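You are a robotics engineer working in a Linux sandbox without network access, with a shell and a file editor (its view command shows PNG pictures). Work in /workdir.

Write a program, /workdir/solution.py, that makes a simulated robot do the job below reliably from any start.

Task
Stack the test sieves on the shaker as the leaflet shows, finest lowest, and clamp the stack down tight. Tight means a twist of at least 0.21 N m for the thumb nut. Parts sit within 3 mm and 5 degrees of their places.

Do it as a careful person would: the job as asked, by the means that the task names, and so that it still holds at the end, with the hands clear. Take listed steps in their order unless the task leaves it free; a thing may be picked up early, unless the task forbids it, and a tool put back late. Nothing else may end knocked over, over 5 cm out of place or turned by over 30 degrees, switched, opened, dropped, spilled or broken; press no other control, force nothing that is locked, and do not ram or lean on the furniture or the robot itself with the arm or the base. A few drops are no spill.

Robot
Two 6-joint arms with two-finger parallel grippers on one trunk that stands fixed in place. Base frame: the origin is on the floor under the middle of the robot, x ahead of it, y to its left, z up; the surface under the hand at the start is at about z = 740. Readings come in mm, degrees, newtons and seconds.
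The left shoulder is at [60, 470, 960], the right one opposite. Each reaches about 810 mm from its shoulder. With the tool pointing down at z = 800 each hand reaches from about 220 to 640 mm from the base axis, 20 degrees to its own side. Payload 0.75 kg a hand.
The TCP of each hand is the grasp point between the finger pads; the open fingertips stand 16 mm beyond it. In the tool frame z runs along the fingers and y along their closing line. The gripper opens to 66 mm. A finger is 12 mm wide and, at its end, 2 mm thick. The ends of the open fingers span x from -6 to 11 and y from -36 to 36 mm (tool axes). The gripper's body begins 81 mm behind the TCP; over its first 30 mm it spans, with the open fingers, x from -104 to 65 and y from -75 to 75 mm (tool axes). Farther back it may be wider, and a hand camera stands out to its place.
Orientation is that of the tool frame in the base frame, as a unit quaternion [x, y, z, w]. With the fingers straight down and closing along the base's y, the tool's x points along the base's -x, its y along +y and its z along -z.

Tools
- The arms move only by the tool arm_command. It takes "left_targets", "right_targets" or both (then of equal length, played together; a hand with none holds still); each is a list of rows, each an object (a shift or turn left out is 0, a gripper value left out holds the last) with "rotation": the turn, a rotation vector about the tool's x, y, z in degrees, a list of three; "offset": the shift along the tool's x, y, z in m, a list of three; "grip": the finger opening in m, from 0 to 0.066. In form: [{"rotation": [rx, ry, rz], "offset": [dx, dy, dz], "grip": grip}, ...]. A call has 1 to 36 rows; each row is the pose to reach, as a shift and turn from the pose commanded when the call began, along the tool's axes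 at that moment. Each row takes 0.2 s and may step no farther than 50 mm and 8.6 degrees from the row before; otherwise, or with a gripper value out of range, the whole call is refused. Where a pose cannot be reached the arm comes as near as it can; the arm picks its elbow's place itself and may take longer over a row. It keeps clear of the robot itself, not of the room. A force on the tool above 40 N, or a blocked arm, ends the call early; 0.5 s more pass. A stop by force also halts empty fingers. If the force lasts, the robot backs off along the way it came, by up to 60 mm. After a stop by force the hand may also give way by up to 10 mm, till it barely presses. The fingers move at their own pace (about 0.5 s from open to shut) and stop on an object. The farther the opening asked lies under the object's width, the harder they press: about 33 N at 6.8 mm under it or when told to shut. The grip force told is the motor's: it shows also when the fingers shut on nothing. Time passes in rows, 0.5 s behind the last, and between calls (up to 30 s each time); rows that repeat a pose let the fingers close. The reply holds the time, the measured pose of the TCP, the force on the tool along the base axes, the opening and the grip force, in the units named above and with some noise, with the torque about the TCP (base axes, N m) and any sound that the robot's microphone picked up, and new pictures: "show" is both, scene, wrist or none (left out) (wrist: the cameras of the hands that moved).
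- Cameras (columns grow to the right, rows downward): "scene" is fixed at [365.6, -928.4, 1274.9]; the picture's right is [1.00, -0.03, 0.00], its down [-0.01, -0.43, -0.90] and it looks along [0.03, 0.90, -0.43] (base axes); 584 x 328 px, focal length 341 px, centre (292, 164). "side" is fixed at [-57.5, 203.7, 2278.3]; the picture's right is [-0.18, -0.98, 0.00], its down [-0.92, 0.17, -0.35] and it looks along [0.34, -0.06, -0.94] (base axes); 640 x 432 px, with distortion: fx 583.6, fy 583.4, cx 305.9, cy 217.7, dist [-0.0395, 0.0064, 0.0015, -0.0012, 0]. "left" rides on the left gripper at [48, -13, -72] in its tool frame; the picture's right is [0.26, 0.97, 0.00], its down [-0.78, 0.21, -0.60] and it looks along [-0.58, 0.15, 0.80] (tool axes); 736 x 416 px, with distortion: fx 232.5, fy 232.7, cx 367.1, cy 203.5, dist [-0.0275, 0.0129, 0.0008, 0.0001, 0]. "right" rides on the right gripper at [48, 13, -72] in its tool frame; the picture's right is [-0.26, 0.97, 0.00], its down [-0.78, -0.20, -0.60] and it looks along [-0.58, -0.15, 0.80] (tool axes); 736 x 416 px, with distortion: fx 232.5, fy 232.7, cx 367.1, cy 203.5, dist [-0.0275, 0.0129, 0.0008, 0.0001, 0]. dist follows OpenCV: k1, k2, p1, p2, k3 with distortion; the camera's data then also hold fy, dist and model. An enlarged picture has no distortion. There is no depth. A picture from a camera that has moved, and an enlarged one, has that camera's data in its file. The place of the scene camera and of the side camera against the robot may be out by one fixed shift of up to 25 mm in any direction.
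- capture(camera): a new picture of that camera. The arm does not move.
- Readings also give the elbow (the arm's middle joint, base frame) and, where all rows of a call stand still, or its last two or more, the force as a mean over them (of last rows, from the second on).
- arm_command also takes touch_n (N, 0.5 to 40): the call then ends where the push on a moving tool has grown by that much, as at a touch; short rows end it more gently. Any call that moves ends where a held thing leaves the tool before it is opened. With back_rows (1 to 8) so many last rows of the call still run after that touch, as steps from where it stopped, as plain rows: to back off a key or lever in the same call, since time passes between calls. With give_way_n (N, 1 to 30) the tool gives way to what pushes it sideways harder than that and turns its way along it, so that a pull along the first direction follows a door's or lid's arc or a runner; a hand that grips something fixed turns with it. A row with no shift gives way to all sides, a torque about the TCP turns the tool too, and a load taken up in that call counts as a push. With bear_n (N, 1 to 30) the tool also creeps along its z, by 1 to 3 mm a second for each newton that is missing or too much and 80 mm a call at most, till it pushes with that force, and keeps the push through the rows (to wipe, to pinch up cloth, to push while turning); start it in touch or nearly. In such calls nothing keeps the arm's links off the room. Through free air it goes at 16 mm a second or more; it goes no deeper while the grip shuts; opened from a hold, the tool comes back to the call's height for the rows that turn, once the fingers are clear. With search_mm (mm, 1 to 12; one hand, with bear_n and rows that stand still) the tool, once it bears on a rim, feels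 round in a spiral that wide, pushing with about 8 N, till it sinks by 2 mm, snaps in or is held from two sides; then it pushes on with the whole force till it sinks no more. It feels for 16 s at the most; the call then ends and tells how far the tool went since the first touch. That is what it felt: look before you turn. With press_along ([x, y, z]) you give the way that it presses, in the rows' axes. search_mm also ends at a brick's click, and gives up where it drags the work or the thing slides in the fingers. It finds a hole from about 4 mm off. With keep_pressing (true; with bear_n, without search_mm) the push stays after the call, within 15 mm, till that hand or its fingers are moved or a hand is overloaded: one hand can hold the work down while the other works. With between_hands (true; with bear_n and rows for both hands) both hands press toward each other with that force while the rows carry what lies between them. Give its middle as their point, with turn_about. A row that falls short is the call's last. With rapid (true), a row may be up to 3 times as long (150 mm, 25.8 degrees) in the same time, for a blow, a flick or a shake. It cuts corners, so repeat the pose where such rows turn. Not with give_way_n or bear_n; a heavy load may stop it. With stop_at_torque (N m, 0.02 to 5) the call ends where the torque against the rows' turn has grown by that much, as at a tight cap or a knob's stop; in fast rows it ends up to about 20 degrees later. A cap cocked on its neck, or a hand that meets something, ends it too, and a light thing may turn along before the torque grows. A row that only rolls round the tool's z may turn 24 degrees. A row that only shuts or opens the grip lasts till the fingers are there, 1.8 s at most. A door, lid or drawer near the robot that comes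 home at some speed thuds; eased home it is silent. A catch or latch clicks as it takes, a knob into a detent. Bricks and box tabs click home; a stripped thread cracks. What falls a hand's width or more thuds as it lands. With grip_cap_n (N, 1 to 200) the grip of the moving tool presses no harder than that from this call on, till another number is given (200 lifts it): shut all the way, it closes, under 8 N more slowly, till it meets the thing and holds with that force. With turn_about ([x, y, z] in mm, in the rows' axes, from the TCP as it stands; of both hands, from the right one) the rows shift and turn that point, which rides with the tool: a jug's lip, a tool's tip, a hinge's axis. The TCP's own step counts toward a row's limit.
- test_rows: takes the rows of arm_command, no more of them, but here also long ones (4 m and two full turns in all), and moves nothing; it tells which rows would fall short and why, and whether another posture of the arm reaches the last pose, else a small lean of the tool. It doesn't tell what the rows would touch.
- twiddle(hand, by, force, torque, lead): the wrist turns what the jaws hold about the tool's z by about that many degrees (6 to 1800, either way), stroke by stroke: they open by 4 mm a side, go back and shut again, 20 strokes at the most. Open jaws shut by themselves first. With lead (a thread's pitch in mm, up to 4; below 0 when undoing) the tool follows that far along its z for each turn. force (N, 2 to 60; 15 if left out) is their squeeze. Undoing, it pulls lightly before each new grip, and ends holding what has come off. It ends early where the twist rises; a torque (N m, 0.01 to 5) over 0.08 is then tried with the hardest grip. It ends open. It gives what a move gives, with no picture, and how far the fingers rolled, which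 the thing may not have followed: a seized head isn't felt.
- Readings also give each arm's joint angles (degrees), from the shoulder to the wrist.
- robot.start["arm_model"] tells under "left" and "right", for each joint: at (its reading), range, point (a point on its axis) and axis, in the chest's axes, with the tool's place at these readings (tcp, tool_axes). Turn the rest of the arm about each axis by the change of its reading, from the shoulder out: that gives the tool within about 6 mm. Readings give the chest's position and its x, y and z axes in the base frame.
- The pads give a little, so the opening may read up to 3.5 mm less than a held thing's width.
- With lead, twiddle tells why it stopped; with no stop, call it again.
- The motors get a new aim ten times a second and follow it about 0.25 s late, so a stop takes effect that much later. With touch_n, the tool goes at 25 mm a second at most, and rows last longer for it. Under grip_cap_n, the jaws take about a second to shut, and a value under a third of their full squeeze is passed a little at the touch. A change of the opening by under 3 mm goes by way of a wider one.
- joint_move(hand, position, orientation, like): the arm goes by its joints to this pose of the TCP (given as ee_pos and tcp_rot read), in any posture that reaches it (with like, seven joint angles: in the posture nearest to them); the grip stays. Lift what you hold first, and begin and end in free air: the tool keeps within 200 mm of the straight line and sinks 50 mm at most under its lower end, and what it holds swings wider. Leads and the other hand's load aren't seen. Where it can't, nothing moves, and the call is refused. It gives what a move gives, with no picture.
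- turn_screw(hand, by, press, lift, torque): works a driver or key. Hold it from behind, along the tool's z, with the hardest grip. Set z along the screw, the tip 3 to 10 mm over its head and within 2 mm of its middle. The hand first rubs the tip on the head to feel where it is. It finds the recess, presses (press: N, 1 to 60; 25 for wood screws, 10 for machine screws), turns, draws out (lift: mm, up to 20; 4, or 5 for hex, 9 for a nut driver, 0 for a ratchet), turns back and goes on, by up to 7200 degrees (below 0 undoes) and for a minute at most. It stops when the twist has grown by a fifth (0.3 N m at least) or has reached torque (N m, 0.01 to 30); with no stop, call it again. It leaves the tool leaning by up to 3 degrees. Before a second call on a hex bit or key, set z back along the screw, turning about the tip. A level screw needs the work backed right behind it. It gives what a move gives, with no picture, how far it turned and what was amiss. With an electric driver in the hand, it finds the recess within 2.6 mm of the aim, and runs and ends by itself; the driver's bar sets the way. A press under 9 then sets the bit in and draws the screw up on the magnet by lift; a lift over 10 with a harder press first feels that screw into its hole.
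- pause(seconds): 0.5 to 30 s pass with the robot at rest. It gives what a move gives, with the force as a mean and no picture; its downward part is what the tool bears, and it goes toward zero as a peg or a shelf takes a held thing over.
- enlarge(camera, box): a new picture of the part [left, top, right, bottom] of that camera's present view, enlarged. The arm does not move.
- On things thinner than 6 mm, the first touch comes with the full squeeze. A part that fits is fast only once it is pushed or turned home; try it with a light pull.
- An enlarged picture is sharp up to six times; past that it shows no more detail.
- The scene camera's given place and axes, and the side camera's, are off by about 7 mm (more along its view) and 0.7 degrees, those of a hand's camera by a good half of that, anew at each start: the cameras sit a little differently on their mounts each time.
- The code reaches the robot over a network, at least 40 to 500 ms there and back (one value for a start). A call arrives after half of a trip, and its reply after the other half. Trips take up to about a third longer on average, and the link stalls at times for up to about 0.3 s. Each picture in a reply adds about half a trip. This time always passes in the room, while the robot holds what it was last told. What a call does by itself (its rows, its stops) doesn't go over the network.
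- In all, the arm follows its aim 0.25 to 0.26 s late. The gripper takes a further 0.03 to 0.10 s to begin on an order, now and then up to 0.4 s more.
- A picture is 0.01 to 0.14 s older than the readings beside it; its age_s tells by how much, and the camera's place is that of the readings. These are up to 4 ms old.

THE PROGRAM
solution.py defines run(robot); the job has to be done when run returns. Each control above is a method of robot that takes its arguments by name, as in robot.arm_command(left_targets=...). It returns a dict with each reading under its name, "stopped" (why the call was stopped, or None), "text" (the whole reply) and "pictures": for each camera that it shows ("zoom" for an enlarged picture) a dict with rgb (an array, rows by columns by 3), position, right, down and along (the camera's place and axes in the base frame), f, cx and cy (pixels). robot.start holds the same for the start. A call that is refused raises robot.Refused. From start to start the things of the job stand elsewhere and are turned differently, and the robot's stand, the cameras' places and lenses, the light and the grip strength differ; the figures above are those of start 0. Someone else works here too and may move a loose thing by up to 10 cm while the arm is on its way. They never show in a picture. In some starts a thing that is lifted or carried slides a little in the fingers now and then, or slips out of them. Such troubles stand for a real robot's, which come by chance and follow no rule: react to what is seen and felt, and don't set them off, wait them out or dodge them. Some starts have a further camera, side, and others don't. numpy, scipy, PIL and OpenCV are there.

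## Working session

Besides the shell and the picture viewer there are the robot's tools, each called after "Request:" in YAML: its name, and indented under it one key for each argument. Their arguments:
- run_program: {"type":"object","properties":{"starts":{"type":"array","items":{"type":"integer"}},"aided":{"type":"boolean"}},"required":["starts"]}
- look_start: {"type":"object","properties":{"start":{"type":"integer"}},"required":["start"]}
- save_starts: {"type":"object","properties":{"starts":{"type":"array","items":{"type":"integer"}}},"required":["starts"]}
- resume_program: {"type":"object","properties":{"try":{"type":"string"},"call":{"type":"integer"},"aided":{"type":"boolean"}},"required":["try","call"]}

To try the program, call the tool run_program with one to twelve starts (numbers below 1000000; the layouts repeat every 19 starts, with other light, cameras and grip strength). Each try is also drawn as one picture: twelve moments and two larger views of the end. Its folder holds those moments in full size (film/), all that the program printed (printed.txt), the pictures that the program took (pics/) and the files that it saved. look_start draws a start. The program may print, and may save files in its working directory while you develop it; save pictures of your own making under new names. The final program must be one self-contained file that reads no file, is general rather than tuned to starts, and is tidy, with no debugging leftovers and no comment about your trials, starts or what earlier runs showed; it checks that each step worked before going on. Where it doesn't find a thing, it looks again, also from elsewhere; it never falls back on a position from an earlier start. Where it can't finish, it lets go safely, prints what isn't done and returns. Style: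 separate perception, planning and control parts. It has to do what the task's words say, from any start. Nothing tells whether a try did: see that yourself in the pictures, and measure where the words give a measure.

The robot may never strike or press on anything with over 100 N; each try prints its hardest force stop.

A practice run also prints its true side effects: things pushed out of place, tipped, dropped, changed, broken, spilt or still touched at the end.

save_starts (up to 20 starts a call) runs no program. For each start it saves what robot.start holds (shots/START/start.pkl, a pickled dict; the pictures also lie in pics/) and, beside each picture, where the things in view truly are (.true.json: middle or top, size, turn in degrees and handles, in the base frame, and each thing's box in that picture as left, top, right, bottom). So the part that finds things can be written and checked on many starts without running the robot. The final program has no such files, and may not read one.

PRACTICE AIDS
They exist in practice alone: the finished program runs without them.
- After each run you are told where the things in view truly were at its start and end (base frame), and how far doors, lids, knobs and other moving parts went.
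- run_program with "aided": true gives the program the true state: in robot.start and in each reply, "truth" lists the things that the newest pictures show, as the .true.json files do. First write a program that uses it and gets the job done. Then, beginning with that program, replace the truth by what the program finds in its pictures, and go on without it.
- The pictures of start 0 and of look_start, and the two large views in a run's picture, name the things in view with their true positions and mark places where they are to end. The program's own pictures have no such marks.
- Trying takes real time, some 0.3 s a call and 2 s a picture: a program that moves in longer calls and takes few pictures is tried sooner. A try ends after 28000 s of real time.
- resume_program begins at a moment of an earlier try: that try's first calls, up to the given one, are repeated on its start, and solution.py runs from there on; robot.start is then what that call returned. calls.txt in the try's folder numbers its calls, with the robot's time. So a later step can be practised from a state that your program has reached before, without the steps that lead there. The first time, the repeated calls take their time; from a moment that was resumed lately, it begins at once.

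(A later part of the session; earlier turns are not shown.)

```bash
cd /workdir && cat src/f_plan.py
```

```text
# ---------------------------------------------------------------- planning

def box_points(low, high, spacing):
    """Points on the faces of a box."""
    axes = [np.linspace(a, b, 2 + int((b - a) / spacing)) for a, b in zip(low, high)]
    points = np.stack(np.meshgrid(*axes), -1).reshape(-1, 3)
    return points[((points == low) | (points == high)).any(1)]


def gripper_points(opening):
    """Points on the gripper, in the tool frame."""
    points = [box_points((-30, -75, -105), (30, 75, -81), 9), box_points((-104, -22, -150), (-30, 22, -108), 9),
              box_points((40, -25, -92), (66, 25, -68), 9), box_points((-38, -45, -215), (38, 45, -105), 16)]
    for rise, side in itertools.product(np.arange(0, 95, 6.0), (-1, 1)):
        y = sorted(side * (opening / 2 + np.array([0, Fingers.thickness + 0.47 * rise])))
        points.append(box_points((max(-30, Fingers.far - 0.38 * rise), y[0], Fingers.tip - rise),
                                 (min(30, Fingers.near + 0.33 * rise), y[1], Fingers.tip - rise), 9))
    return np.unique(np.vstack(points), axis=0)


def span(a, b):
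    """About how far the hand goes between two postures."""
    return norm((a - b) * (450, 400, 300, 150, 150, 60))


def low_tracks(start, end):
    """Tracks that curve low across the table and change height beside the higher end, and the share of a turn done along them."""
    if start[2] > end[2]:
        tracks, shares = low_tracks(end, start)
        return tracks[:, ::-1], 1 - shares[::-1]
    feet = [end] + [end + reach * toward(side * DEG) for reach in (70, 125, 160) for side in range(60, 301, 20)]
    share, tracks = np.linspace(0, 1, 32)[:, None], []
    for foot, height, bulge in itertools.product(feet, (46, 70), (0, -50, 50, -100, 100, -170, 170)):
        a, b = (np.r_[point[:2], TABLE_Z + height] for point in (start, foot))
        across = np.cross((0, 0, 1), b - a) / (norm(b - a) + 1e-6)
        tracks.append(np.r_[np.linspace(start, a, 3)[:-1], a + share * (b - a) + bulge * np.sin(math.pi * share) * across,
                            np.linspace(b, foot, 9)[1:], np.linspace(foot, end, 11)[1:]])
    return np.array(tracks), np.clip((np.arange(len(tracks[0])) - 2) / 35, 0, 1)


class Grip:
    """A way to hold a part: which hand, how it leans, and its spin about the part's upright axis."""

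    def __init__(self, hand, shape, twist, lean, spin):
        self.hand, self.shape, self.twist, self.lean, self.spin = hand, shape, twist, lean, spin
        self.style = hand, twist, lean

    def spun(self, spin):
        return Grip(self.hand, self.shape, self.twist, self.lean, spin)

    def tool(self, pose):
        """The tool's pose on a part at pose; the spin counts from the base's x.

        Leaning fingers grip higher, so that their lowest corner stays as high.
        """
        higher = shift(z=5 * (math.cos(self.lean) + abs(math.sin(self.lean)) - 1))
        return (pose @ turn_z(self.spin - heading(pose)) @ shift(*self.shape.pinch) @ higher
                @ tool_down(self.twist, self.lean) @ inv(Fingers.pinch))


class Move:
    """One pick and place: the grip, the turn on the way, and the spot on the table if it is only a stopover."""

    def __init__(self, cost, grip, turn, spot=None):
        self.cost, self.grip, self.turn, self.spot = cost, grip, turn, spot


class Planner:
    SPINS = np.arange(24) * 15 * DEG
    WIDE, ROOMY, FRONT = 30.0, 12.0, 245.0
    BEAM = block((-500, -2000, 0), (176, 2000, 865))
    STACKED = [prism(Sieve.radius, 0, 155), block((-12, -95, 172), (12, 95, 204))]

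    def __init__(self, belief):
        self.belief, self.bodies = belief, belief.bodies
        self.clouds, self.reserved, self.shunned, self.backdrop, self.busy = {}, [], [], None, None

    @contextmanager
    def minding(self, hand):
        """Plans made inside keep clear of this arm, where it is now."""
        self.busy = hand
        try:
            yield
        finally:
            self.busy = None

    def shun(self, hand, tool):
        """Makes a pose that led to trouble dearer, so that the next try goes another way."""
        self.shunned.append((hand, tool))

    def fence(self):
        """The leaflet leans back behind the parts on the left: marks that space as one to stay out of."""
        x, y = self.bodies["shaker"].pose[:2, 3]
        back = max([x + 120] + [body.pose[0, 3] + min(body.shape.radius, 40) for body in self.belief.known()
                               if body.pose[1, 3] > y + 60]) + 25 - x
        slope = 28 * DEG
        self.backdrop = np.array([[-math.cos(slope), 0, math.sin(slope), back * math.cos(slope) + 45 * math.sin(slope)],
                                  [0, -1, 0, 0], [0, 0, 1, -225]])

    def gap(self, points, skip=()):
        """How far these points stay from the things that stand about, up to WIDE."""
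        least = self.WIDE
        for body in self.belief.known():
            if body.holder or body in skip:
                continue
            shaker = body.name == "shaker"
            local = carry(inv(body.pose), points[points[:, 2] < body.pose[2, 3] + (230 if shaker else 0) + 1.5 * self.WIDE])
            if shaker and len(local) and self.backdrop is not None:
                behind = distance_to(self.backdrop, local).min()
                least = min(least, max(behind, 18 + behind / 3))
            local = local[(abs(local[:, :2]) < body.shape.radius + self.WIDE).all(1)]
            if len(local):
                solids = body.shape.solids + (self.reserved if shaker else [])
                least = min(least, *(distance_to(solid, local).min() for solid in solids))
        return least

    def clearance(self, hand, q, opening, skip=(), table=False):
        """How far the hand, its forearm and its load stay from other things, and from the robot's beam."""
        size = 4 * math.ceil(opening / 4)
        if size not in self.clouds:
            self.clouds[size] = gripper_points(size)
        tool, frames = self.belief.tool(hand, q), self.belief.chains[hand].frames(q)
        forearm = np.linspace(frames[2, :3, 3], frames[3, :3, 3], 24)
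        side = 35 * frames[2, :3, 1]
        points = [carry(tool, self.clouds[size])] + [forearm + k * side - (0, 0, 40) for k in (-1, -0.5, 0, 0.5, 1)]
        for load in self.belief.known():
            if load.holder == hand:
                top = load.shape.stencil[::3, :3]
                points.append(carry(tool @ load.pose, np.r_[top, top * (1, 1, 0) - (0, 0, load.shape.height)]))
        points = np.vstack(points)
        gaps = [self.gap(points, skip), distance_to(self.BEAM, points).min(), points[:, 2].min() - TABLE_Z if table else self.WIDE]
        if self.busy == OTHER[hand]:
            gaps.append(cdist(points, self.belief.chains[self.busy].bones(self.belief.postures[self.busy])).min() - 90)
        return min(gaps)

    def cost(self, hand, tool, opening, skip=(), rises=(0, 30), least=4.0):
        """What it costs to stand at this pose and straight above it; infinite where that cannot be done."""
        chain, total = self.belief.chains[hand], 0.0
        if chain.too_far(tool):
            return math.inf
        postures = [self.belief.posture_for(hand, shift(z=rise) @ tool, 1) for rise in rises]
        if min(map(chain.room, postures)) < 2.5 * DEG:
            return math.inf
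        for q in postures:
            gap = self.clearance(hand, q, opening, skip=skip)
            if gap < least:
                return math.inf
            total += (max(0, 20 - gap) / 10) ** 2 + (max(0, 22 * DEG - chain.room(q, 12 * DEG)) / (10 * DEG)) ** 2 + 0.03 * q[5] ** 2
        return total / len(rises) + sum(4 for side, bad in self.shunned if side == hand and norm(bad[:3, 3] - tool[:3, 3]) < 55
                                        and norm(to_step(inv(bad) @ tool)[3:]) < 20 * DEG)

    def grips(self, shape, spins):
        return [Grip(hand, shape, twist, lean * DEG, spin)
                for hand, twist, lean, spin in itertools.product(HANDS, shape.twists, shape.leans, spins)]

    def grip_cost(self, body, grip, pose, rises=(0, 30)):
        blind = 2.0 if body.name not in RINGS and grip.lean < 0 else 0.0
        tool = grip.tool(pose)
        askew = (tool[2, 1] / 0.2) ** 2
        return self.cost(grip.hand, tool, grip.shape.opening, (body,), rises) + (grip.lean / (32 * DEG)) ** 2 + blind + askew

    def ranked(self, body, grips, pose, rises=(0, 30)):
        costs = [(self.grip_cost(body, grip, pose, rises), grip) for grip in grips]
        return sorted((pair for pair in costs if pair[0] < math.inf), key=lambda pair: pair[0])

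    def spins_on(self, body, pose):
        return heading(pose) + (np.array([0, math.pi]) if body.shape.period else self.SPINS)

    def seat_grips(self, body, seat):
        """The grips that can put a part into its seat, cheapest first."""
        return self.ranked(body, self.grips(body.shape, self.spins_on(body, seat)), seat, (0, body.shape.entry + 16))

    def spins_for(self, body, end_spin, end):
        """The spins at which to take a part so that it comes to lie as end does."""
        if body.shape.period or body.label_known:
            return end_spin - heading(end) + heading(body.pose) + np.array([0, math.pi])
        return self.SPINS

    def spots(self, body, effort):
        """Free places on the table round the shaker, with their crowding; effort says which come first."""
        x, y = self.bodies["shaker"].pose[:2, 3]
        radius = min(body.shape.radius, 60)
        disc = np.vstack([circle(r, TABLE_Z + 6, 16)[:, :3] for r in (radius, radius / 2, 1)])
        places = np.array(list(itertools.product(np.arange(-185, 70, 17) + x, np.arange(-340, 400, 17) + y)))
        gaps = np.array([self.gap(disc + (*place, 0), (body,)) for place in places])
        order = 2.5 * (self.WIDE - gaps) + [effort(place) for place in places]
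        order[gaps < 11] = math.inf
        while order.min() < math.inf:
            best = order.argmin()
            yield upright(*places[best], TABLE_Z + body.shape.height), ((self.WIDE - gaps[best]) / 15) ** 2
            order[norm(places - places[best], axis=1) < 40] = math.inf

    def resting_place(self, hand, body):
        """A free place on the table, near by, where the hand can put down what it holds."""
        now = self.belief.place(body)
        for spot, _ in self.spots(body, lambda place: norm(place - now[:2, 3])):
            for turn in sorted(wrap(self.SPINS[::2]), key=abs):
                pose = spot @ turn_z(heading(now) + turn)
                if self.cost(hand, pose @ inv(body.pose), body.shape.opening) < 4:
                    return pose
        raise Trouble(f"no free place to put the {body.name} down")

    def move(self, body, seat, endings):
        """The next move toward the seat, if there is one; endings are the grips that work there, with their costs."""
        best, costs = Move(math.inf, None, 0), {}
        for cost, ending in endings:
            for spin in self.spins_for(body, ending.spin, seat) if cost < best.cost else ():
                total = cost + self.kept_cost(costs, body, ending.spun(spin), body.pose)
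                if total < best.cost:
                    best = Move(total, ending.spun(spin), ending.spin - spin)
        if endings and best.cost > endings[0][0] + 5:
            best = min(best, self.stopover(body, seat, endings), key=lambda move: move.cost)
        return best if best.grip else None

    def kept_cost(self, costs, body, grip, pose):
        key = grip.style, round(grip.spin / DEG) % 360
        if key not in costs:
            costs[key] = self.grip_cost(body, grip, pose)
        return costs[key]

    def lies(self, body, grips, pose, spot):
        """The cheapest move between pose and spot for each way that the part may lie at the spot."""
        best, costs = {}, {}
        for (cost, grip), spin in itertools.product(grips, self.SPINS):
            lie = round((heading(pose) + spin - grip.spin) / DEG) % 180 if body.shape.period or body.label_known else 0
            cost += self.kept_cost(costs, body, grip.spun(spin), spot)
            if cost < (best[lie].cost if lie in best else math.inf):
                best[lie] = Move(cost, grip, spin - grip.spin, spot)
        return best

    def stopover(self, body, seat, endings):
        """A move to a place on the table from which the part can be taken to its seat."""
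        def varied(grips):
            styles = list(dict.fromkeys(grip.style for _, grip in grips))
            styles = [style for hand in HANDS for style in [style for style in styles if style[0] == hand][:5]]
            return [pair for pair in grips if pair[1].style in styles]

        best = Move(math.inf, None, 0)
        picks = varied(self.ranked(body, self.grips(body.shape, self.spins_on(body, body.pose)), body.pose))
        if not picks:
            return best
        shoulders = [self.belief.chains[grips[0][1].hand].shoulder[:2] for grips in (picks, endings)]
        spots = self.spots(body, lambda place: max(480, *(norm(place - shoulder) for shoulder in shoulders)))
        for tried, (spot, crowding) in enumerate(itertools.islice(spots, 30)):
            if best.grip and tried > 4:
                break
            onward = self.lies(body, varied(endings), seat, spot)
            for lie, move in self.lies(body, picks if onward else [], body.pose, spot).items():
                move.cost += 1.5 + crowding + (onward[lie].cost if lie in onward else math.inf)
                best = min(best, move, key=lambda move: move.cost)
        return best

    def margin(self, grip, pose, skip):
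        """The room for error in a grip on a part at pose: to the things around, or to the joints' limits."""
        chain, tool = self.belief.chains[grip.hand], grip.tool(pose)
        if chain.too_far(tool):
            return -math.inf
        q = self.belief.posture_for(grip.hand, tool, 1)
        room = 3.5 * chain.room(q) / DEG
        return room if room < -10 else min(room, self.clearance(grip.hand, q, grip.shape.opening, skip=skip))

    def handy(self, body, margin=ROOMY):
        """Whether a part can be gripped with this margin once the stack is built and the other parts are gone."""
        loose = [other for other in self.belief.known() if other.name != "shaker" and not other.placed]
        self.reserved = self.STACKED
        found = any(self.margin(grip, body.pose, loose) >= margin for grip in self.grips(body.shape, self.spins_on(body, body.pose)))
        self.reserved = []
        return found

    def removal(self, body):
        """A move that takes a part to a free place at the front, if it can be gripped well where it is."""
        picks = [(cost, grip) for cost, grip in self.ranked(body, self.grips(body.shape, self.spins_on(body, body.pose)), body.pose)
                 if self.margin(grip, body.pose, (body,)) >= self.ROOMY][:8]
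        if not picks:
            return None
        shoulder, front = self.belief.chains[picks[0][1].hand].shoulder[:2], self.bodies["shaker"].pose[0, 3]
        spots = self.spots(body, lambda place: max(480, norm(place - shoulder)) + 3 * max(0, place[0] - front))
        moves = [(move.cost + crowding, move) for spot, crowding in itertools.islice(spots, 5)
                 for move in self.lies(body, picks, body.pose, spot).values()]
        if not moves:
            raise Trouble(f"no free place for the {body.name}")
        return min(moves, key=lambda pair: pair[0])[1]

    def hooking(self, ring):
        """The roomiest grip that hooks a far ring, if any does, and where it sets in, from the ring's middle."""
        def setting(grip, angles):
            side, swerve, lean = np.clip(angles, (-720, -Hook.swerve, -52), (720, Hook.swerve, 52)) * DEG
            grip, aside = Grip(grip.hand, Hook, grip.twist, lean, side + swerve), Hook.aside * toward(side)
            return max(self.margin(grip, shift(*ring.pose[:3, 3] + aside), (ring,)), -99), grip, aside

        seeds = [(grip, np.array([side, grip.spin, grip.lean]) / DEG) for side in self.SPINS
                 for grip in self.grips(Hook, (-Hook.swerve * DEG, Hook.swerve * DEG))]
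        found = []
        for grip, angles in sorted(seeds, key=lambda seed: -setting(*seed)[0])[:6]:
            simplex = angles - np.r_[np.zeros((1, 3)), np.diag((10, 8, 3) * np.sign(angles + 0.1))]
            found.append(setting(grip, minimize(lambda x: -setting(grip, x)[0], angles, method="Nelder-Mead",
                                                options={"initial_simplex": simplex, "maxfev": 80}).x))
        margin, grip, aside = max(found, key=lambda option: option[0])
        return grip if margin > 3 else None, aside

    def rake_grip(self, yoke):
        """The best grip for taking up the yoke as a rake."""
        def cost(grip):
            arc = Rake.arc(grip.tool(yoke.pose), yoke.pose @ turn_z(grip.spin - heading(yoke.pose)),
                           Rake.raised, Rake.raised_lean - grip.lean)
            return abs(grip.lean) + sum(self.cost(grip.hand, tool, Rake.opening, (yoke,)) for tool in arc[::4])

        grip = min(self.grips(Rake, self.spins_on(yoke, yoke.pose)), key=cost)
        if cost(grip) == math.inf:
            raise Trouble("the yoke cannot be taken by its end")
        return grip

    def raking(self, yoke, body, length=75.0):
        """The next pull with the held yoke that brings a part nearer: its course, the yoke's pitch and skew, and the way."""
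        hand, best = yoke.holder, (math.inf, None)
        inward = (self.belief.chains[hand].shoulder - body.pose[:3, 3]) * (1, 1, 0)
        rim = carry(body.pose, circle(body.shape.radius, 10 - body.shape.height, 24)[:, :3])
        for course in sorted(np.arange(48) * 7.5 * DEG, key=lambda course: -toward(course) @ inward)[:24]:
            way = length * toward(course)
            lane = self.gap(np.vstack([rim + share * way for share in np.linspace(0.2, 1, 6)]), (body,))
            effort = ((self.WIDE - lane) / 10) ** 2 - 6 * toward(course) @ inward / norm(inward)
            for pitch, skew in itertools.product(np.array([72, 64, 56, 48, 40]) * DEG, np.arange(-32, 33, 8) * DEG) if lane > 5 else ():
                total = effort + (skew / (24 * DEG)) ** 2 + (pitch / (16 * DEG) - 4) ** 2 / 2
                tool = Rake.behind(body, course, pitch, skew) @ inv(yoke.pose)
                for step in (0, 0, 0), (0, 0, 35), way / 2, way:
                    if total < best[0]:
                        total += self.cost(hand, shift(*step) @ tool, Yoke.width, (body,), (0,), 8)
                best = min(best, (total, (course, pitch, skew), way), key=lambda option: option[0])
        if best[1] is None:
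            raise Trouble(f"no free way to draw the {body.name} out")
        return best[1:]

    def sweep(self, nut):
        """The best way to turn a nut on its stud: grips that follow each other clockwise."""
        best, spins = (math.inf, None), np.arange(150, -151, -10) * DEG
        for hand, lean in itertools.product(HANDS, [lean for lean in Nut.leans if lean >= 0]):
            grips = [Grip(hand, nut.shape, 0, lean * DEG, spin) for spin in spins]
            costs = [self.cost(hand, grip.tool(nut.pose), Nut.opening, (nut,), (8, 0), 1) for grip in grips]
            runs = [(np.mean(costs[a:b]) + max(costs[a:b]) / 2 + 30 / (b - a - 1) + (lean / 32) ** 2, grips[a:b])
                    for a, b in itertools.combinations(range(len(spins) + 1), 2) if 5 < b - a < 20]
            best = min(best, *runs, key=lambda run: run[0])
        if best[1] is None:
            raise Trouble(f"no room to turn the {nut.name}")
        return best[1]

    def viewpoint(self, hand, target, opening, slant, distances, dislike):
        """A tool pose for a look at the target, and its cost.

        The line of sight slants by this angle from the fingers; dislike gives a cost for the eye's place.
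        """
        x, y, _ = target - self.belief.chains[hand].shoulder
        ahead, mount, best = math.atan2(y, x), self.belief.mount(hand), (math.inf, None)
        for (far, distance), lean, swing in itertools.product(enumerate(distances), (22, 8, 36), (0, -30, 30, -60, 60)):
            tool = tool_down(ahead + swing * DEG, lean * DEG)
            ray = (tool @ turn_y(-slant))[:3, 2]
            eye = target - distance * ray
            effort = 0.8 * far + abs(lean - 22) / 25 + abs(swing) / 100 + dislike(eye)
            if effort < best[0]:
                tool[:3, 3] = eye - (tool @ mount)[:3, 3]
                effort += self.cost(hand, tool, opening, rises=(0,), least=18)
                effort += (self.WIDE - self.gap(np.linspace(target - 60 * ray, eye, 30))) / 12
                best = min(best, (effort, tool), key=lambda pair: pair[0])
        return best

    def straight(self, hand, start, end):
        """Postures along the straight line between two tool poses, without the first."""
        step = to_step(inv(start) @ end)
        count = 1 + int(max(norm(step[:3]) / 15, norm(step[3:]) / (8 * DEG)))
        return [self.belief.posture_for(hand, blend(start, end, (i + 1) / count)) for i in range(count)]

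    def risk(self, hand, path, opening, floor, budget=math.inf):
        """What it costs to pass near things in these postures; infinite if nearer than floor, or beyond the joints' range."""
        chain, total = self.belief.chains[hand], 0.0
        least = min(1.5 * DEG, chain.room(self.belief.postures[hand]) - DEG)
        for q in path:
            gap = self.clearance(hand, q, opening, table=True) if chain.room(q) >= least else -math.inf
            total += max(0, 24 - gap) ** 2
            if gap < floor or total > budget:
                return math.inf
        return total

    def route(self, hand, goal, opening):
        """Postures that take the tool to goal well clear of everything, by way of one free pose near each end."""
        chain, start = self.belief.chains[hand], self.belief.tool(hand)
        end = self.belief.posture_for(hand, goal)
        if chain.room(end) < 1.5 * DEG:
            self.shun(hand, goal)
            raise Trouble("a pose is out of reach")
        ends = [self.clearance(hand, q, opening, table=True) for q in (self.belief.postures[hand], end)]
        floor = min(min(ends) - 1.5, 8)

        def ways_out(pose, gap):
            inward = (chain.shoulder - pose[:3, 3]) * (1, 1, 0)
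            inward /= norm(inward)
            high = max(0, 1045 - pose[2, 3])
            steps = [(0, 0, 40), (0, 0, 90), (-80, 0, 25), (-110, 0, 70), 50 * inward + (0, 0, 50), 130 * inward + (0, 0, 70),
                     40 * inward + (0, 0, high), 130 * inward + (0, 0, high), (-110, 0, high)]
            sidesteps = [100 * toward(angle) + (0, 0, 45) for angle in self.SPINS[::3]] if gap < self.WIDE else []
            found = [(0.0, [self.belief.posture_for(hand, pose)])]
            for step, detour in [(step, 0) for step in steps] + [(step, 250) for step in sidesteps]:
                path = found[0][1] + self.straight(hand, pose, shift(*step) @ pose)
                found.append((detour + norm(step) + self.risk(hand, path[1:], opening, min(gap - 1.5, 8)), path))
            return [way for way in found if way[0] < math.inf]

        options = sorted(((out + into + span(a[-1], b[-1]), a, b) for (out, a), (into, b)
                          in itertools.product(ways_out(start, ends[0]), ways_out(goal, ends[1]))), key=lambda way: way[0])
        best, path = math.inf, None
        for length, a, b in options:
            if length > best:
                break
            middle = list(np.linspace(a[-1], b[-1], 2 + int(span(a[-1], b[-1]) / 15))[1:])
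            length += self.risk(hand, middle, opening, floor, best - length)
            if length < best:
                best, path = length, a[1:] + middle + b[-2::-1]
        if path is None:
            self.shun(hand, start)
            self.shun(hand, goal)
            raise Trouble("no free way for the arm")
        load = next((body for body in self.belief.known() if body.holder == hand), None)
        return self.carriage(load, path, opening, floor) if load else path

    def hazard(self, load, tracks):
        """The length of tracks for a load's underside, counted more where it would fall far, or onto something."""
        ground = tracks.reshape(-1, 3) * (1, 1, 0) + (0, 0, TABLE_Z + 4)
        aside = np.min([distance_to(solid, carry(inv(body.pose), ground)) for body in self.belief.known()
                        if not body.holder and not body.placed for solid in body.shape.solids] + [ground[:, 0] - self.FRONT], 0)
        over = np.clip((min(load.shape.radius, 40) + 12 - aside) / 16, 0, 1).reshape(tracks.shape[:2])
        weight = 1 + (tracks[..., 2] - TABLE_Z) * (0.006 + 0.06 * over)
        return (weight[:, 1:] * norm(np.diff(tracks, axis=1), axis=2)).sum(1)

    def carriage(self, load, plain, opening, floor):
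        """A way to carry a load low and over bare table, if there is a safer one than the plain way."""
        hand, base = load.holder, carry(load.pose, np.array([0, 0, -load.shape.height]))
        first = self.belief.postures[hand]
        track = np.array([carry(self.belief.tool(hand, q), base) for q in [first] + plain])
        best, path = self.hazard(load, track[None])[0] + self.risk(hand, plain, opening, floor), plain
        tracks, shares = low_tracks(track[0], track[-1])
        tools = [self.belief.tool(hand, first + share * (plain[-1] - first)) for share in shares]
        hazards = self.hazard(load, tracks)
        for i in hazards.argsort():
            if hazards[i] > best:
                break
            poses = [shift(*point - carry(tool, base)) @ tool for point, tool in zip(tracks[i], tools)]
            poses = [pose for before, pose in zip(poses, poses[1:]) if abs(pose - before).max() > 1e-6]
            for stride in (7, 1):
                cost = hazards[i] + self.risk(hand, (self.belief.posture_for(hand, pose, 1) for pose in poses[::-stride]),
                                              opening, floor, best - hazards[i])
                if cost > best:
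                    break
            else:
                postures = [self.belief.posture_for(hand, pose) for pose in poses]
                if abs(np.diff(postures, axis=0)).max() < 25 * DEG:
                    best, path = cost, postures
        return path
```

```bash
cd /workdir && cat src/g_control.py dev/spy.py dev/build.py dev/t_drop.py
```

```text
# ----------------------------------------------------------------- control

def read_tool(reply, hand):
    pose = shift(*reply[hand + "_ee_pos"])
    pose[:3, :3] = Rotation.from_quat(reply[hand + "_tcp_rot"]).as_matrix()
    return pose


def read_camera(picture):
    pose = shift(*picture["position"])
    pose[:3, :3] = Rotation.from_matrix(np.c_[picture["right"], picture["down"], picture["along"]]).as_matrix()
    return pose


class Arm:
    """Drives one arm.

    plan is the posture it should be in, aim the one that the motors are told, q the one it is in. Each
    joint trails its aim by a sag under load and by its friction, on the side that it last turned to.
    """

    def __init__(self, robot, hand, belief):
        self.robot, self.hand, self.belief, self.chain = robot, hand, belief, belief.chains[hand]
        self.load, self.shut = None, False
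        self.read(robot.start)
        self.forget_aim()

    def read(self, reply):
        self.opening, self.angles = reply[self.hand + "_gripper_width"], list(reply[self.hand + "_joint angles"])
        self.belief.openings[self.hand] = self.opening
        self.wrench = np.r_[reply[self.hand + "_wrist_force"], reply[self.hand + "_ft_torque"]]
        self.stand_at(read_tool(reply, self.hand))

    def stand_at(self, pose):
        self.q = self.chain.joints(pose)
        self.belief.moved(self.hand, self.q)

    def tool(self):
        return self.belief.tool(self.hand)

    def lag(self, q):
        on_elbow = 0.49 * math.sin(q[1] + q[2]) + 0.08 * math.sin(q[1] + q[2] + q[4])
        on_shoulder = on_elbow + 0.73 * math.sin(q[1])
        sag = np.array([0, -1.28 * on_shoulder, -1.25 * on_elbow, 0, -0.07, 0])
        friction = np.array([0.25, 0.87 * max(on_shoulder, 0.3), 1.05 * on_elbow, 0.2, 0.15, 0.33])
        return (sag + self.sides * friction) * DEG

    def forget_aim(self):
        self.plan, self.aim, self.sides, self.aim_known = self.q, self.q, np.zeros(6), False

    def reset_aim(self):
        """Rows count from an aim that is not told; a move to an absolute pose makes it known."""
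        self.plan = self.q
        self.glide(self.q + self.lag(self.q))

    def glide(self, aim):
        """One short move by the joints, which ends more exactly than rows do."""
        pose = self.chain.tool(aim)
        try:
            reply = self.robot.joint_move(hand=self.hand, position=pose[:3, 3].tolist(),
                                          orientation=Rotation.from_matrix(pose[:3, :3]).as_quat().tolist(),
                                          like=self.angles)
        except self.robot.Refused:
            return self.play([aim])
        self.aim, self.aim_known = aim, True
        self.take(reply)

    def take(self, reply):
        self.read(reply)
        if reply["stopped"] or "out of reach" in reply["text"]:
            self.forget_aim()
            raise Stopped(f"the {self.hand} arm stopped: {reply['stopped'] or 'out of reach'}")

    def play(self, aims, grip=None, **options):
        """Takes the aim through these postures, a row each."""
        queue, rows = list(aims), []
        self.shut = self.shut if grip is None else grip == 0
        start = last = self.chain.tool(self.aim)
        previous = self.aim
        while queue:
            pose = self.chain.tool(queue[0])
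            step, total = to_step(inv(last) @ pose), to_step(inv(start) @ pose)
            if norm(step[:3]) > 48 or norm(step[3:]) > 8.3 * DEG:
                queue.insert(0, (previous + queue[0]) / 2)
                continue
            rows.append({"offset": (total[:3] / 1000).tolist(), "rotation": (total[3:] / DEG).tolist()})
            if grip is not None:
                rows[-1]["grip"] = grip / 1000
            previous, last = queue.pop(0), pose
            if not queue or len(rows) == 36 or norm(total[3:]) > 150 * DEG:
                reply = self.robot.arm_command(**{self.hand + "_targets": rows}, **options)
                self.aim, start, rows = previous, last, []
                self.take(reply)

    def grip(self, opening, **options):
        self.play([self.aim], opening, **options)

    def spaced(self, path, stride, swing):
        """Postures along a path from the planned one, one a row, eased in and out."""
        path = np.array([self.plan, *path])
        fine = np.vstack([path[:1]] + [np.linspace(a, b, 2 + int(abs(b - a).max() / (2 * DEG)))[1:]
                                       for a, b in zip(path, path[1:])])
        tools = [self.chain.tool(q) for q in fine]
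        steps = np.array([to_step(inv(a) @ b) for a, b in zip(tools, tools[1:])])
        time = np.r_[0, np.cumsum(np.maximum(norm(steps[:, :3], axis=1) / stride, norm(steps[:, 3:], axis=1) / swing) + 1e-9)]
        count = math.ceil(time[-1] + 1) if time[-1] > 0.5 else 1
        speed = np.minimum(1, np.minimum(np.arange(count) + 1, count - np.arange(count)) / 2)
        marks = np.cumsum(speed) / speed.sum() * time[-1]
        return np.array([np.interp(marks, time, column) for column in fine.T]).T

    def follow(self, path, stride=32.0, swing=7 * DEG, grip=None, **options):
        """Follows postures, leading each joint by its lag."""
        aims, turned = [], self.plan
        for self.plan in self.spaced(path, stride, swing):
            going = abs(self.plan - turned) > 0.06 * DEG
            self.sides = np.where(going, np.sign(self.plan - turned), self.sides)
            turned = np.where(going, self.plan, turned)
            aims.append(self.plan + self.lag(self.plan))
        self.play(aims, grip, **options)

    def lift(self, height):
        self.slide(np.array([0, 0, height]), 12.0)

    def sink(self, depth):
        """Goes straight down: the waist is given no lead, so that it stays put, and shoulder and elbow keep theirs."""
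        q = self.chain.joints(shift(z=-depth) @ self.chain.tool(self.plan))
        self.sides = np.r_[0, self.sides[1:3], self.sides_for(q)[3:]]
        self.plan = q
        self.glide(q + self.lag(q))

    def slide(self, way, stride):
        """Goes straight by this way from the planned pose."""
        pose = self.belief.tool(self.hand, self.plan)
        self.follow([self.belief.posture_for(self.hand, shift(*share * way) @ pose)
                     for share in np.linspace(0, 1, 2 + int(norm(way) / 6))[1:]], stride)

    def feel_down(self):
        """Feels round on what the load stands on until it sinks into its hole, if there is one near."""
        self.read(self.robot.arm_command(**{self.hand + "_targets": [{}] * 2}, bear_n=5, search_mm=2.5,
                                         press_along=(-self.tool()[2, :3]).tolist()))
        self.forget_aim()
        self.reset_aim()

    def sides_for(self, q):
        return np.where(abs(q - self.plan) > 0.06 * DEG, np.sign(q - self.plan), self.sides)

    def step_to(self, q):
        self.sides, self.plan = self.sides_for(q), q
        self.glide(q + self.lag(q))

    def miss(self, goal, spot):
        """The shift of a spot that rides with the tool, and the turn, that are left to the goal; base axes."""
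        tool = self.tool()
        return np.r_[carry(goal, spot) - carry(tool, spot), to_step(goal @ inv(tool))[3:]]

    def dock(self, goal, spot, angle):
        """Corrects what is left to the goal; turns smaller than angle are let be.

        The arm backs off and comes down again with every joint turning the same way each time, so
        that friction leaves the same lag each time.
        """
        miss, centre = self.miss(goal, spot), carry(self.tool(), spot)
        miss[3:] *= norm(miss[3:]) > angle
        miss[:3] *= 1 - 0.4 * np.exp(-(miss[:3] / 1.2) ** 2)
        true = shift(*centre) @ to_pose(miss) @ shift(*-centre) @ self.belief.tool(self.hand, self.plan)
        end = self.belief.posture_for(self.hand, true)
        pose = self.chain.tool(end)
        back = self.chain.joints(shift(z=8) @ pose)
        back[:3] = np.minimum(back, end - 0.5 * DEG)[:3]
        wrist = self.chain.frames(back)[3, :3, 3] - self.chain.frames(end)[3, :3, 3]
        self.step_to(self.chain.joints(shift(*wrist) @ pose))
        self.step_to(end)

    def near(self, goal, spot, across, height, angle):
        miss = self.miss(goal, spot)
        return norm(miss[:2]) < across and abs(miss[2]) < height and norm(miss[3:]) < angle

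    def settle(self, goal, spot, across, height, angle, tries=5):
        for _ in range(tries):
            if self.near(goal, spot, across, height, angle):
                return True
            self.dock(goal, spot, 0.85 * angle)
        return self.near(goal, spot, across, height, angle)


class Eyes:
    """Takes pictures with the hands' cameras."""
    AHEAD = (160, 0, 576, 235)

    def __init__(self, robot, arms):
        self.robot, self.arms = robot, arms
        self.lenses = {hand: View(hand, robot.start["pictures"][hand], arms[hand].opening) for hand in HANDS}

    def picture(self, hand, box=None):
        arm = self.arms[hand]
        if box is None:
            picture = self.robot.capture(camera=hand)["pictures"][hand]
        else:
            picture = self.robot.enlarge(camera=hand, box=[int(round(edge)) for edge in box])["pictures"]["zoom"]
        arm.stand_at(read_camera(picture) @ inv(arm.belief.mounts[hand]))
        return View(hand, picture, arm.opening)

    def on(self, hand, *bodies):
        """An enlarged picture that takes in these bodies."""
        lens, belief = self.lenses[hand], self.arms[hand].belief
        points = np.vstack([carry(belief.sight(hand, body)[0], body.shape.stencil[:, :3] - (0, 0, depth))
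                            for body in bodies for depth in (0, body.shape.height)])
        pixels = np.clip(lens.project(points), 0, lens.size)
        low, high = pixels.min(0) - 16, pixels.max(0) + 16
        least = points[:, 2].min() / lens.focal[0]
        size = lens.size * np.clip(((high - low) / lens.size).max(), min(0.25 / least, 0.6), 1)
        corner = np.clip((low + high - size) / 2, 0, lens.size - size)
        return self.picture(hand, [*corner, *(corner + size)] if size[0] < 0.9 * lens.size[0] else None)


# ---- development harness
import pickle, time, traceback, os, sys
np.set_printoptions(precision=2, suppress=True, linewidth=200)
LOG = open('log.txt', 'w'); G = dict(calls=0, view=None, n=0, job=None, t=0.0, truth=None, moves=[])
def log(*a): print('[%d %.0fs]' % (G['calls'], G['t']), *a, file=LOG, flush=True)
def sixs(T): s = to_step(T); return np.r_[s[:3], s[3:] / DEG]
class Spy:
    def __init__(self, robot): self.r = robot; self.start = robot.start; self.Refused = robot.Refused
    def __getattr__(self, name):
        f = getattr(self.r, name)
        def call(**k):
            try: r = f(**k)
            except self.Refused as e: log('REFUSED', name, e); raise
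            G['calls'] += 1; G['t'] = r.get('time', G['t']); G['last'] = r
            if r.get('truth'): G['truth'] = r['truth']
            if name not in ('capture', 'enlarge'):
                G['moves'].append((G['calls'], name, k, {a: b for a, b in r.items() if a not in ('pictures', 'truth')}))
                extra = [l for l in r['text'].splitlines() if not l.startswith(('time', 'left_', 'right_', 'chest', 'left joints allow', 'right joints allow'))]
                if r.get('stopped') or extra: log('   REPLY', name, r.get('stopped'), extra)
            return r
        return call
def state(job):
    B = job.belief
    return dict(errors={h: B.errors[h].copy() for h in HANDS}, postures=dict(B.postures), openings=dict(B.openings), cov=B.cov.copy(), mounts=B.mounts,
                chains={h: dict(B.chains[h].__dict__) for h in HANDS},
                bodies={n: {k: v for k, v in b.__dict__.items() if k != 'shape'} for n, b in B.bodies.items()},
                arms={h: {k: (v.name if k == 'load' and v else v) for k, v in a.__dict__.items() if k not in ('robot', 'belief', 'chain')} for h, a in job.arms.items()},
                job={k: v for k, v in job.__dict__.items() if isinstance(v, (set, dict, list, int, float, tuple)) and k not in ('bodies', 'arms')}, calls=G['calls'])
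def flush_view():
    v = G['view']
    if v is None: return
    im = np.ascontiguousarray(((v.rgb[:, :, ::-1] / 255.) ** .7 * 255).astype(np.uint8))
    for P, col in v.marks:
        for u in v.project(P):
            if abs(u).max() < 1e4: x, y = int(round(u[0])), int(round(u[1])); cv2.rectangle(im, (x, y), (x + 1, y), col, -1)
    cv2.putText(im, str(v.n), (4, 16), 0, .6, (0, 255, 255), 2)
    cv2.imwrite('o%03d.jpg' % v.n, im); G['view'] = None
def hook(cls, name):
    def deco(f):
        old = getattr(cls, name); setattr(cls, name, lambda self, *a, **k: f(old, self, *a, **k))
    return deco
@hook(Eyes, 'picture')
def _(old, self, hand, box=None):
    flush_view(); v = old(self, hand, box); G['n'] += 1; v.n = G['n']; v.marks = []; G['view'] = v
    pickle.dump(dict(hand=hand, png=cv2.imencode('.png', v.rgb)[1], f=v.focal, c=v.centre, dist=v.dist, opening=v.opening, state=state(G['job']), truth=G['truth']), open('s%03d.pkl' % v.n, 'wb'))
    log('  look', v.n, hand, None if box is None else np.round(box)); return v
@hook(Scene, 'match')
def _(old, self, view, body, *a, **k):
    m = old(self, view, body, *a, **k); G['m'] = m; return m
@hook(Scene, 'track')
def _(old, self, view, body, *a, **k):
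    ok = old(self, view, body, *a, **k); m = G['m']; sh = m.share
    log('    track', body.name if m.shape is body.shape else 'stud', 'OK' if ok else 'FAIL', 'sup %.2f sh %.2f sc %.2f' % (m.support, sh, m.score), sixs(inv(m.expected) @ m.pose))
    if hasattr(view, 'marks') and np.isfinite(m.score): view.marks.append((carry(m.pose, m._visible(m.pose)[:, :3]), (0, 255, 0) if ok else (0, 0, 255)))
    return ok
@hook(Scene, 'adopt')
def _(old, self, view, name, pose, m, *a):
    old(self, view, name, pose, m, *a); log('    adopt', name, self.bodies[name].pose[:3, 3], 'sc %.2f' % m.score)
    if hasattr(view, 'marks'): view.marks.append((carry(m.pose, m._visible(m.pose)[:, :3]), (255, 255, 0)))
D6 = np.array([1, 1, 1, DEG, DEG, DEG])
@hook(Arm, 'dock')
def _(old, self, goal, spot, angle):
    m0 = self.miss(goal, spot); old(self, goal, spot, angle); log('  dock', m0 / D6, '->', self.miss(goal, spot) / D6)
@hook(Planner, 'move')
def _(old, self, body, *a):
    t = time.process_time(); m = old(self, body, *a)
    if not m: return log('NOMOVE', body.name)
    g = m.grip
    log('MOVE', body.name, 'label' if body.label_known else '', g.hand, 'twist %.0f lean %.0f spin %.0f turn %.0f cost %.1f' % (g.twist / DEG, g.lean / DEG, g.spin / DEG, wrap(m.turn) / DEG, m.cost), None if m.spot is None else m.spot[:2, 3], '%.1fs' % (time.process_time() - t)); return m
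@hook(Arm, 'sink')
def _(old, self, depth, *a, **k):
    spot = np.array([3, 0, 9.]) if self.load is None else carry(self.load.pose, np.array([0, 0, -self.load.shape.height])); goal = shift(z=-depth) @ self.tool()
    old(self, depth, *a, **k); log('  sink %.1f' % depth, self.miss(goal, spot) / D6, 'F', self.wrench, 'w', self.opening)
@hook(Arm, 'feel_down')
def _(old, self):
    a = self.tool(); old(self); log('  FEEL', (self.tool() - a)[:3, 3])
@hook(Job, 'lower')
def _(old, self, arm, goal):
    ok = old(self, arm, goal); log(' LOWER', arm.load.name, ok); return ok
@hook(Job, 'release')
def _(old, self, arm, rest, spread):
    body = arm.load; log(' release', body.name, sixs(inv(rest) @ self.belief.place(body))); ok = old(self, arm, rest, spread); log(' rests', ok, sixs(inv(rest) @ body.pose)); return ok
for _n in ('pick', 'insert', 'set_down', 'inspect', 'survey', 'park', 'stack', 'screw', 'tighten', 'watcher', 'move_away', 'hook_out', 'rake_out'):
    def _h(old, self, *a, _n=_n, **k):
        if _n in ('stack', 'screw', 'hook_out', 'rake_out'): pickle.dump(state(self), open('mark_%s%d.pkl' % (_n, G['calls']), 'wb'))
        if _n not in ('survey', 'inspect'): log(' ' + _n, *[getattr(x, 'name', getattr(x, 'hand', x if isinstance(x, str) else '')) for x in a])
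        r = old(self, *a, **k)
        if _n == 'tighten': log(' TWIST', r)
        return r
    hook(Job, _n)(_h)
@hook(Job, 'persist')
def _(old, self, step, *a, **k):
    def logged(*a):
        try: return step(*a)
        except Exception as e: log('TROUBLE', repr(e)); raise
    return old(self, logged, *a, **k)
@hook(Job, 'recover')
def _(old, self):
    try: old(self)
    except Exception as e: log('TROUBLE in recover', repr(e)); raise
@hook(Job, 'centre')
def _(old, self, arm, goal):
    off = lambda: (inv(self.shaker.pose) @ self.belief.place(arm.load))[:3, 3] - (0, 0, goal[2, 3] - self.shaker.pose[2, 3])
    a, n = off(), G['calls']; old(self, arm, goal); log(' CENTRE', a, '->', off(), G['calls'] - n)
@hook(Job, 'drift')
def _(old, self):
    r = old(self); log(' DRIFT %.1f' % r, (inv(self.shaker.pose) @ self.bodies['cover'].pose)[:2, 3]); return r
@hook(Scene, 'find_fallen')
def _(old, self, view, body, rests, least):
    r = old(self, view, body, rests, least)
    if r: log(' FALLEN', body.name, carry(body.pose, np.array([0, 0, -body.shape.height / 2])), 'tilt %.0f' % (tilt(body.pose) / DEG), least)
    return r
@hook(Planner, 'hooking')
def _(old, self, body, *a):
    g, p = r = old(self, body, *a); log('HOOK', body.name, g and (g.hand, 'lean %.0f spin %.0f' % (g.lean / DEG, g.spin / DEG)), p); return r
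@hook(Planner, 'raking')
def _(old, self, yoke, body):
    t = time.process_time(); r = old(self, yoke, body); log('DRAG', body.pose[:3, 3], np.array(r[0]) / DEG, r[1], 'held', (inv(Fingers.pinch) @ yoke.pose)[:3, 0], (inv(yoke.pose) @ Fingers.pinch)[:3, 3], '%.1fs' % (time.process_time() - t)); return r
@hook(Arm, 'slide')
def _(old, self, way, stride):
    goal = shift(*way) @ self.tool(); old(self, way, stride)
    if norm(way[:2]) > 1: log('  SLIDE', way, self.miss(goal, np.array([3, 0, 9.])) / D6, self.wrench)
@hook(Job, 'gap_under')
def _(old, self, arm, nut):
    g = old(self, arm, nut); log(' GAP %.2f' % g, sixs(inv(self.seat(nut)) @ nut.pose)); return g
@hook(Job, 'swing')
def _(old, self, arm, nut, grips, *a, **k):
    old(self, arm, nut, grips, *a, **k); log('  swing %.0f lean %.0f' % (grips[-1].spin / DEG, grips[-1].lean / DEG), arm.miss(grips[-1].tool(nut.pose), Fingers.pinch[:3, 3]) / D6, arm.wrench, arm.opening)
@hook(Job, '__init__')
def _(old, self, robot):
    G['job'] = self; old(self, robot)
def restore(job, S):
    B = job.belief; B.errors = S['errors']; B.postures = S['postures']; B.openings = S.get('openings', B.openings); B.cov = S['cov']; B.mounts = S['mounts']
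    for n, d in S['bodies'].items(): B.bodies[n].__dict__.update(d)
    for h, d in S['arms'].items():
        job.arms[h].__dict__.update(d); job.arms[h].load = B.bodies[d['load']] if d['load'] else None
    job.__dict__.update(S['job']); G['calls'] = S['calls']
    if job.shaker.pose is not None: job.planner.fence()
def resumed(robot, folder, mark):
    robot.start = pickle.load(open(folder + '/start.pkl', 'rb')); job = Job(robot); restore(job, pickle.load(open('%s/mark_%s.pkl' % (folder, mark), 'rb'))); return job
_run = run; main = _run
def run(robot):
    spy = Spy(robot); t = time.process_time()
    try: main(spy)
    except Exception: log(traceback.format_exc()); print(traceback.format_exc()[-600:])
    finally:
        flush_view(); pickle.dump(G['moves'], open('moves.pkl', 'wb')); pickle.dump(spy.start, open('start.pkl', 'wb')); log('END cpu %.0f' % (time.process_time() - t))
        if G['job']: pickle.dump(state(G['job']), open('mark_end.pkl', 'wb'))
"""build.py [extra.py]: joins the modules, and a development tail, into solution.py"""
import sys,glob
s=''.join(open(f).read() for f in sorted(glob.glob('/workdir/src/*.py'))).rstrip()+'\n'
for f in sys.argv[1:]: s+='\n\n'+open('/workdir/dev/'+f).read()
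open('/workdir/solution.py','w').write(s); compile(s,'s','exec'); print(len(s.splitlines()),'lines')
def main(robot):
    job = Job(robot); rng = np.random.default_rng(int(abs(robot.start['left_ee_pos'][0]) * 100))
    for hand in HANDS: job.scene.track_fingers(job.eyes.lenses[hand])
    job.persist(job.survey, job.bodies.values(), tries=2)
    k = int(rng.integers(0, 4)); sh = job.shaker
    for name in STACK[:k]: job.persist(job.stack, job.bodies[name])
    job.studs = {NUTS[0]: -78, NUTS[1]: 78}
    for name in NUTS + STACK[k:] + ('yoke',):
        body = job.bodies[name]
        try:
            job.recover()
            if body.pose is None: continue
            level = rng.integers(k, 9) if name in RINGS[1:] else 0
            seat = sh.pose @ shift(z=6.5 + 18 * (level + 1)) if name in RINGS else sh.pose @ shift(z=172) if name == 'cover' else job.seat(body, 90 * DEG if name == 'yoke' else 0)
            body.label_known = False
            grips = job.planner.grips(body.shape, job.planner.spins_on(body, seat))
            move = job.planner.move(body, seat, job.planner.ranked(body, grips, seat, (0, body.shape.entry + 16)))
            if not move or move.spot is not None: continue
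            arm, yaw = job.arms[move.grip.hand], heading(body.pose) + move.turn
            job.pick(body, move.grip)
            goal = shift(z=body.shape.entry + 20) @ seat @ turn_z(yaw - heading(seat)) @ inv(body.pose)
            path = job.planner.route(arm.hand, goal, arm.opening)
            at = np.array([(inv(sh.pose) @ job.belief.tool(arm.hand, q) @ body.pose)[:3, 3] for q in path])
            r = min(body.shape.radius, 40) * .8
            over = np.flatnonzero((abs(at[:, 0]) < 72 + r) & (abs(at[:, 1]) < 107 + r) & (norm(at[:, :2], axis=1) > (0 if level == k and name in RINGS else 15)))
            i = rng.choice(over)
            arm.follow(path[:i + 1]); arm.grip(body.shape.opening); where = job.belief.place(body)
            arm.load = body.pose = body.holder = None; body.placed = True
            robot.pause(seconds=2); arm.lift(25)
            target = np.r_[where[:2, 3], 780]; eyes = []; seen = {}
            for _ in range(3):
                options = {hand: job.planner.viewpoint(hand, target, 4, 25 * DEG, (260, 300), lambda eye: sum(9 for o in eyes if norm(eye - o) < 100) + (hand != arm.hand)) for hand in HANDS}
                hand = min(HANDS, key=lambda hand: options[hand][0])
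                if options[hand][1] is None: break
                job.go(hand, options[hand][1], 4); v = job.eyes.picture(hand, Eyes.AHEAD); job.scene.track(v, sh, .8, .2); eyes.append(job.belief.camera(hand)[:3, 3])
            robot.capture(camera='scene')
            log('DROP', name, 'from', at[i], 'looks', G['n'], [(t['name'], t['centre'], t['tilt']) for t in G['truth'] if abs(t['centre'][0] - sh.pose[0, 3]) < 200 and abs(t['centre'][1] - sh.pose[1, 3]) < 220 and 'size' in t and t['size'][2] < 100 and 'tilt' in t])
        except Trouble as e: log('TROUBLE', e)
```

```bash
cd /workdir && cp -r src src_v42 && python dev/build.py spy.py && df -h /workdir | tail -1 && du -sh runs
```

```text
2444 lines
/dev/vda        252G   11G   71G  13% /
8.8G	runs
```

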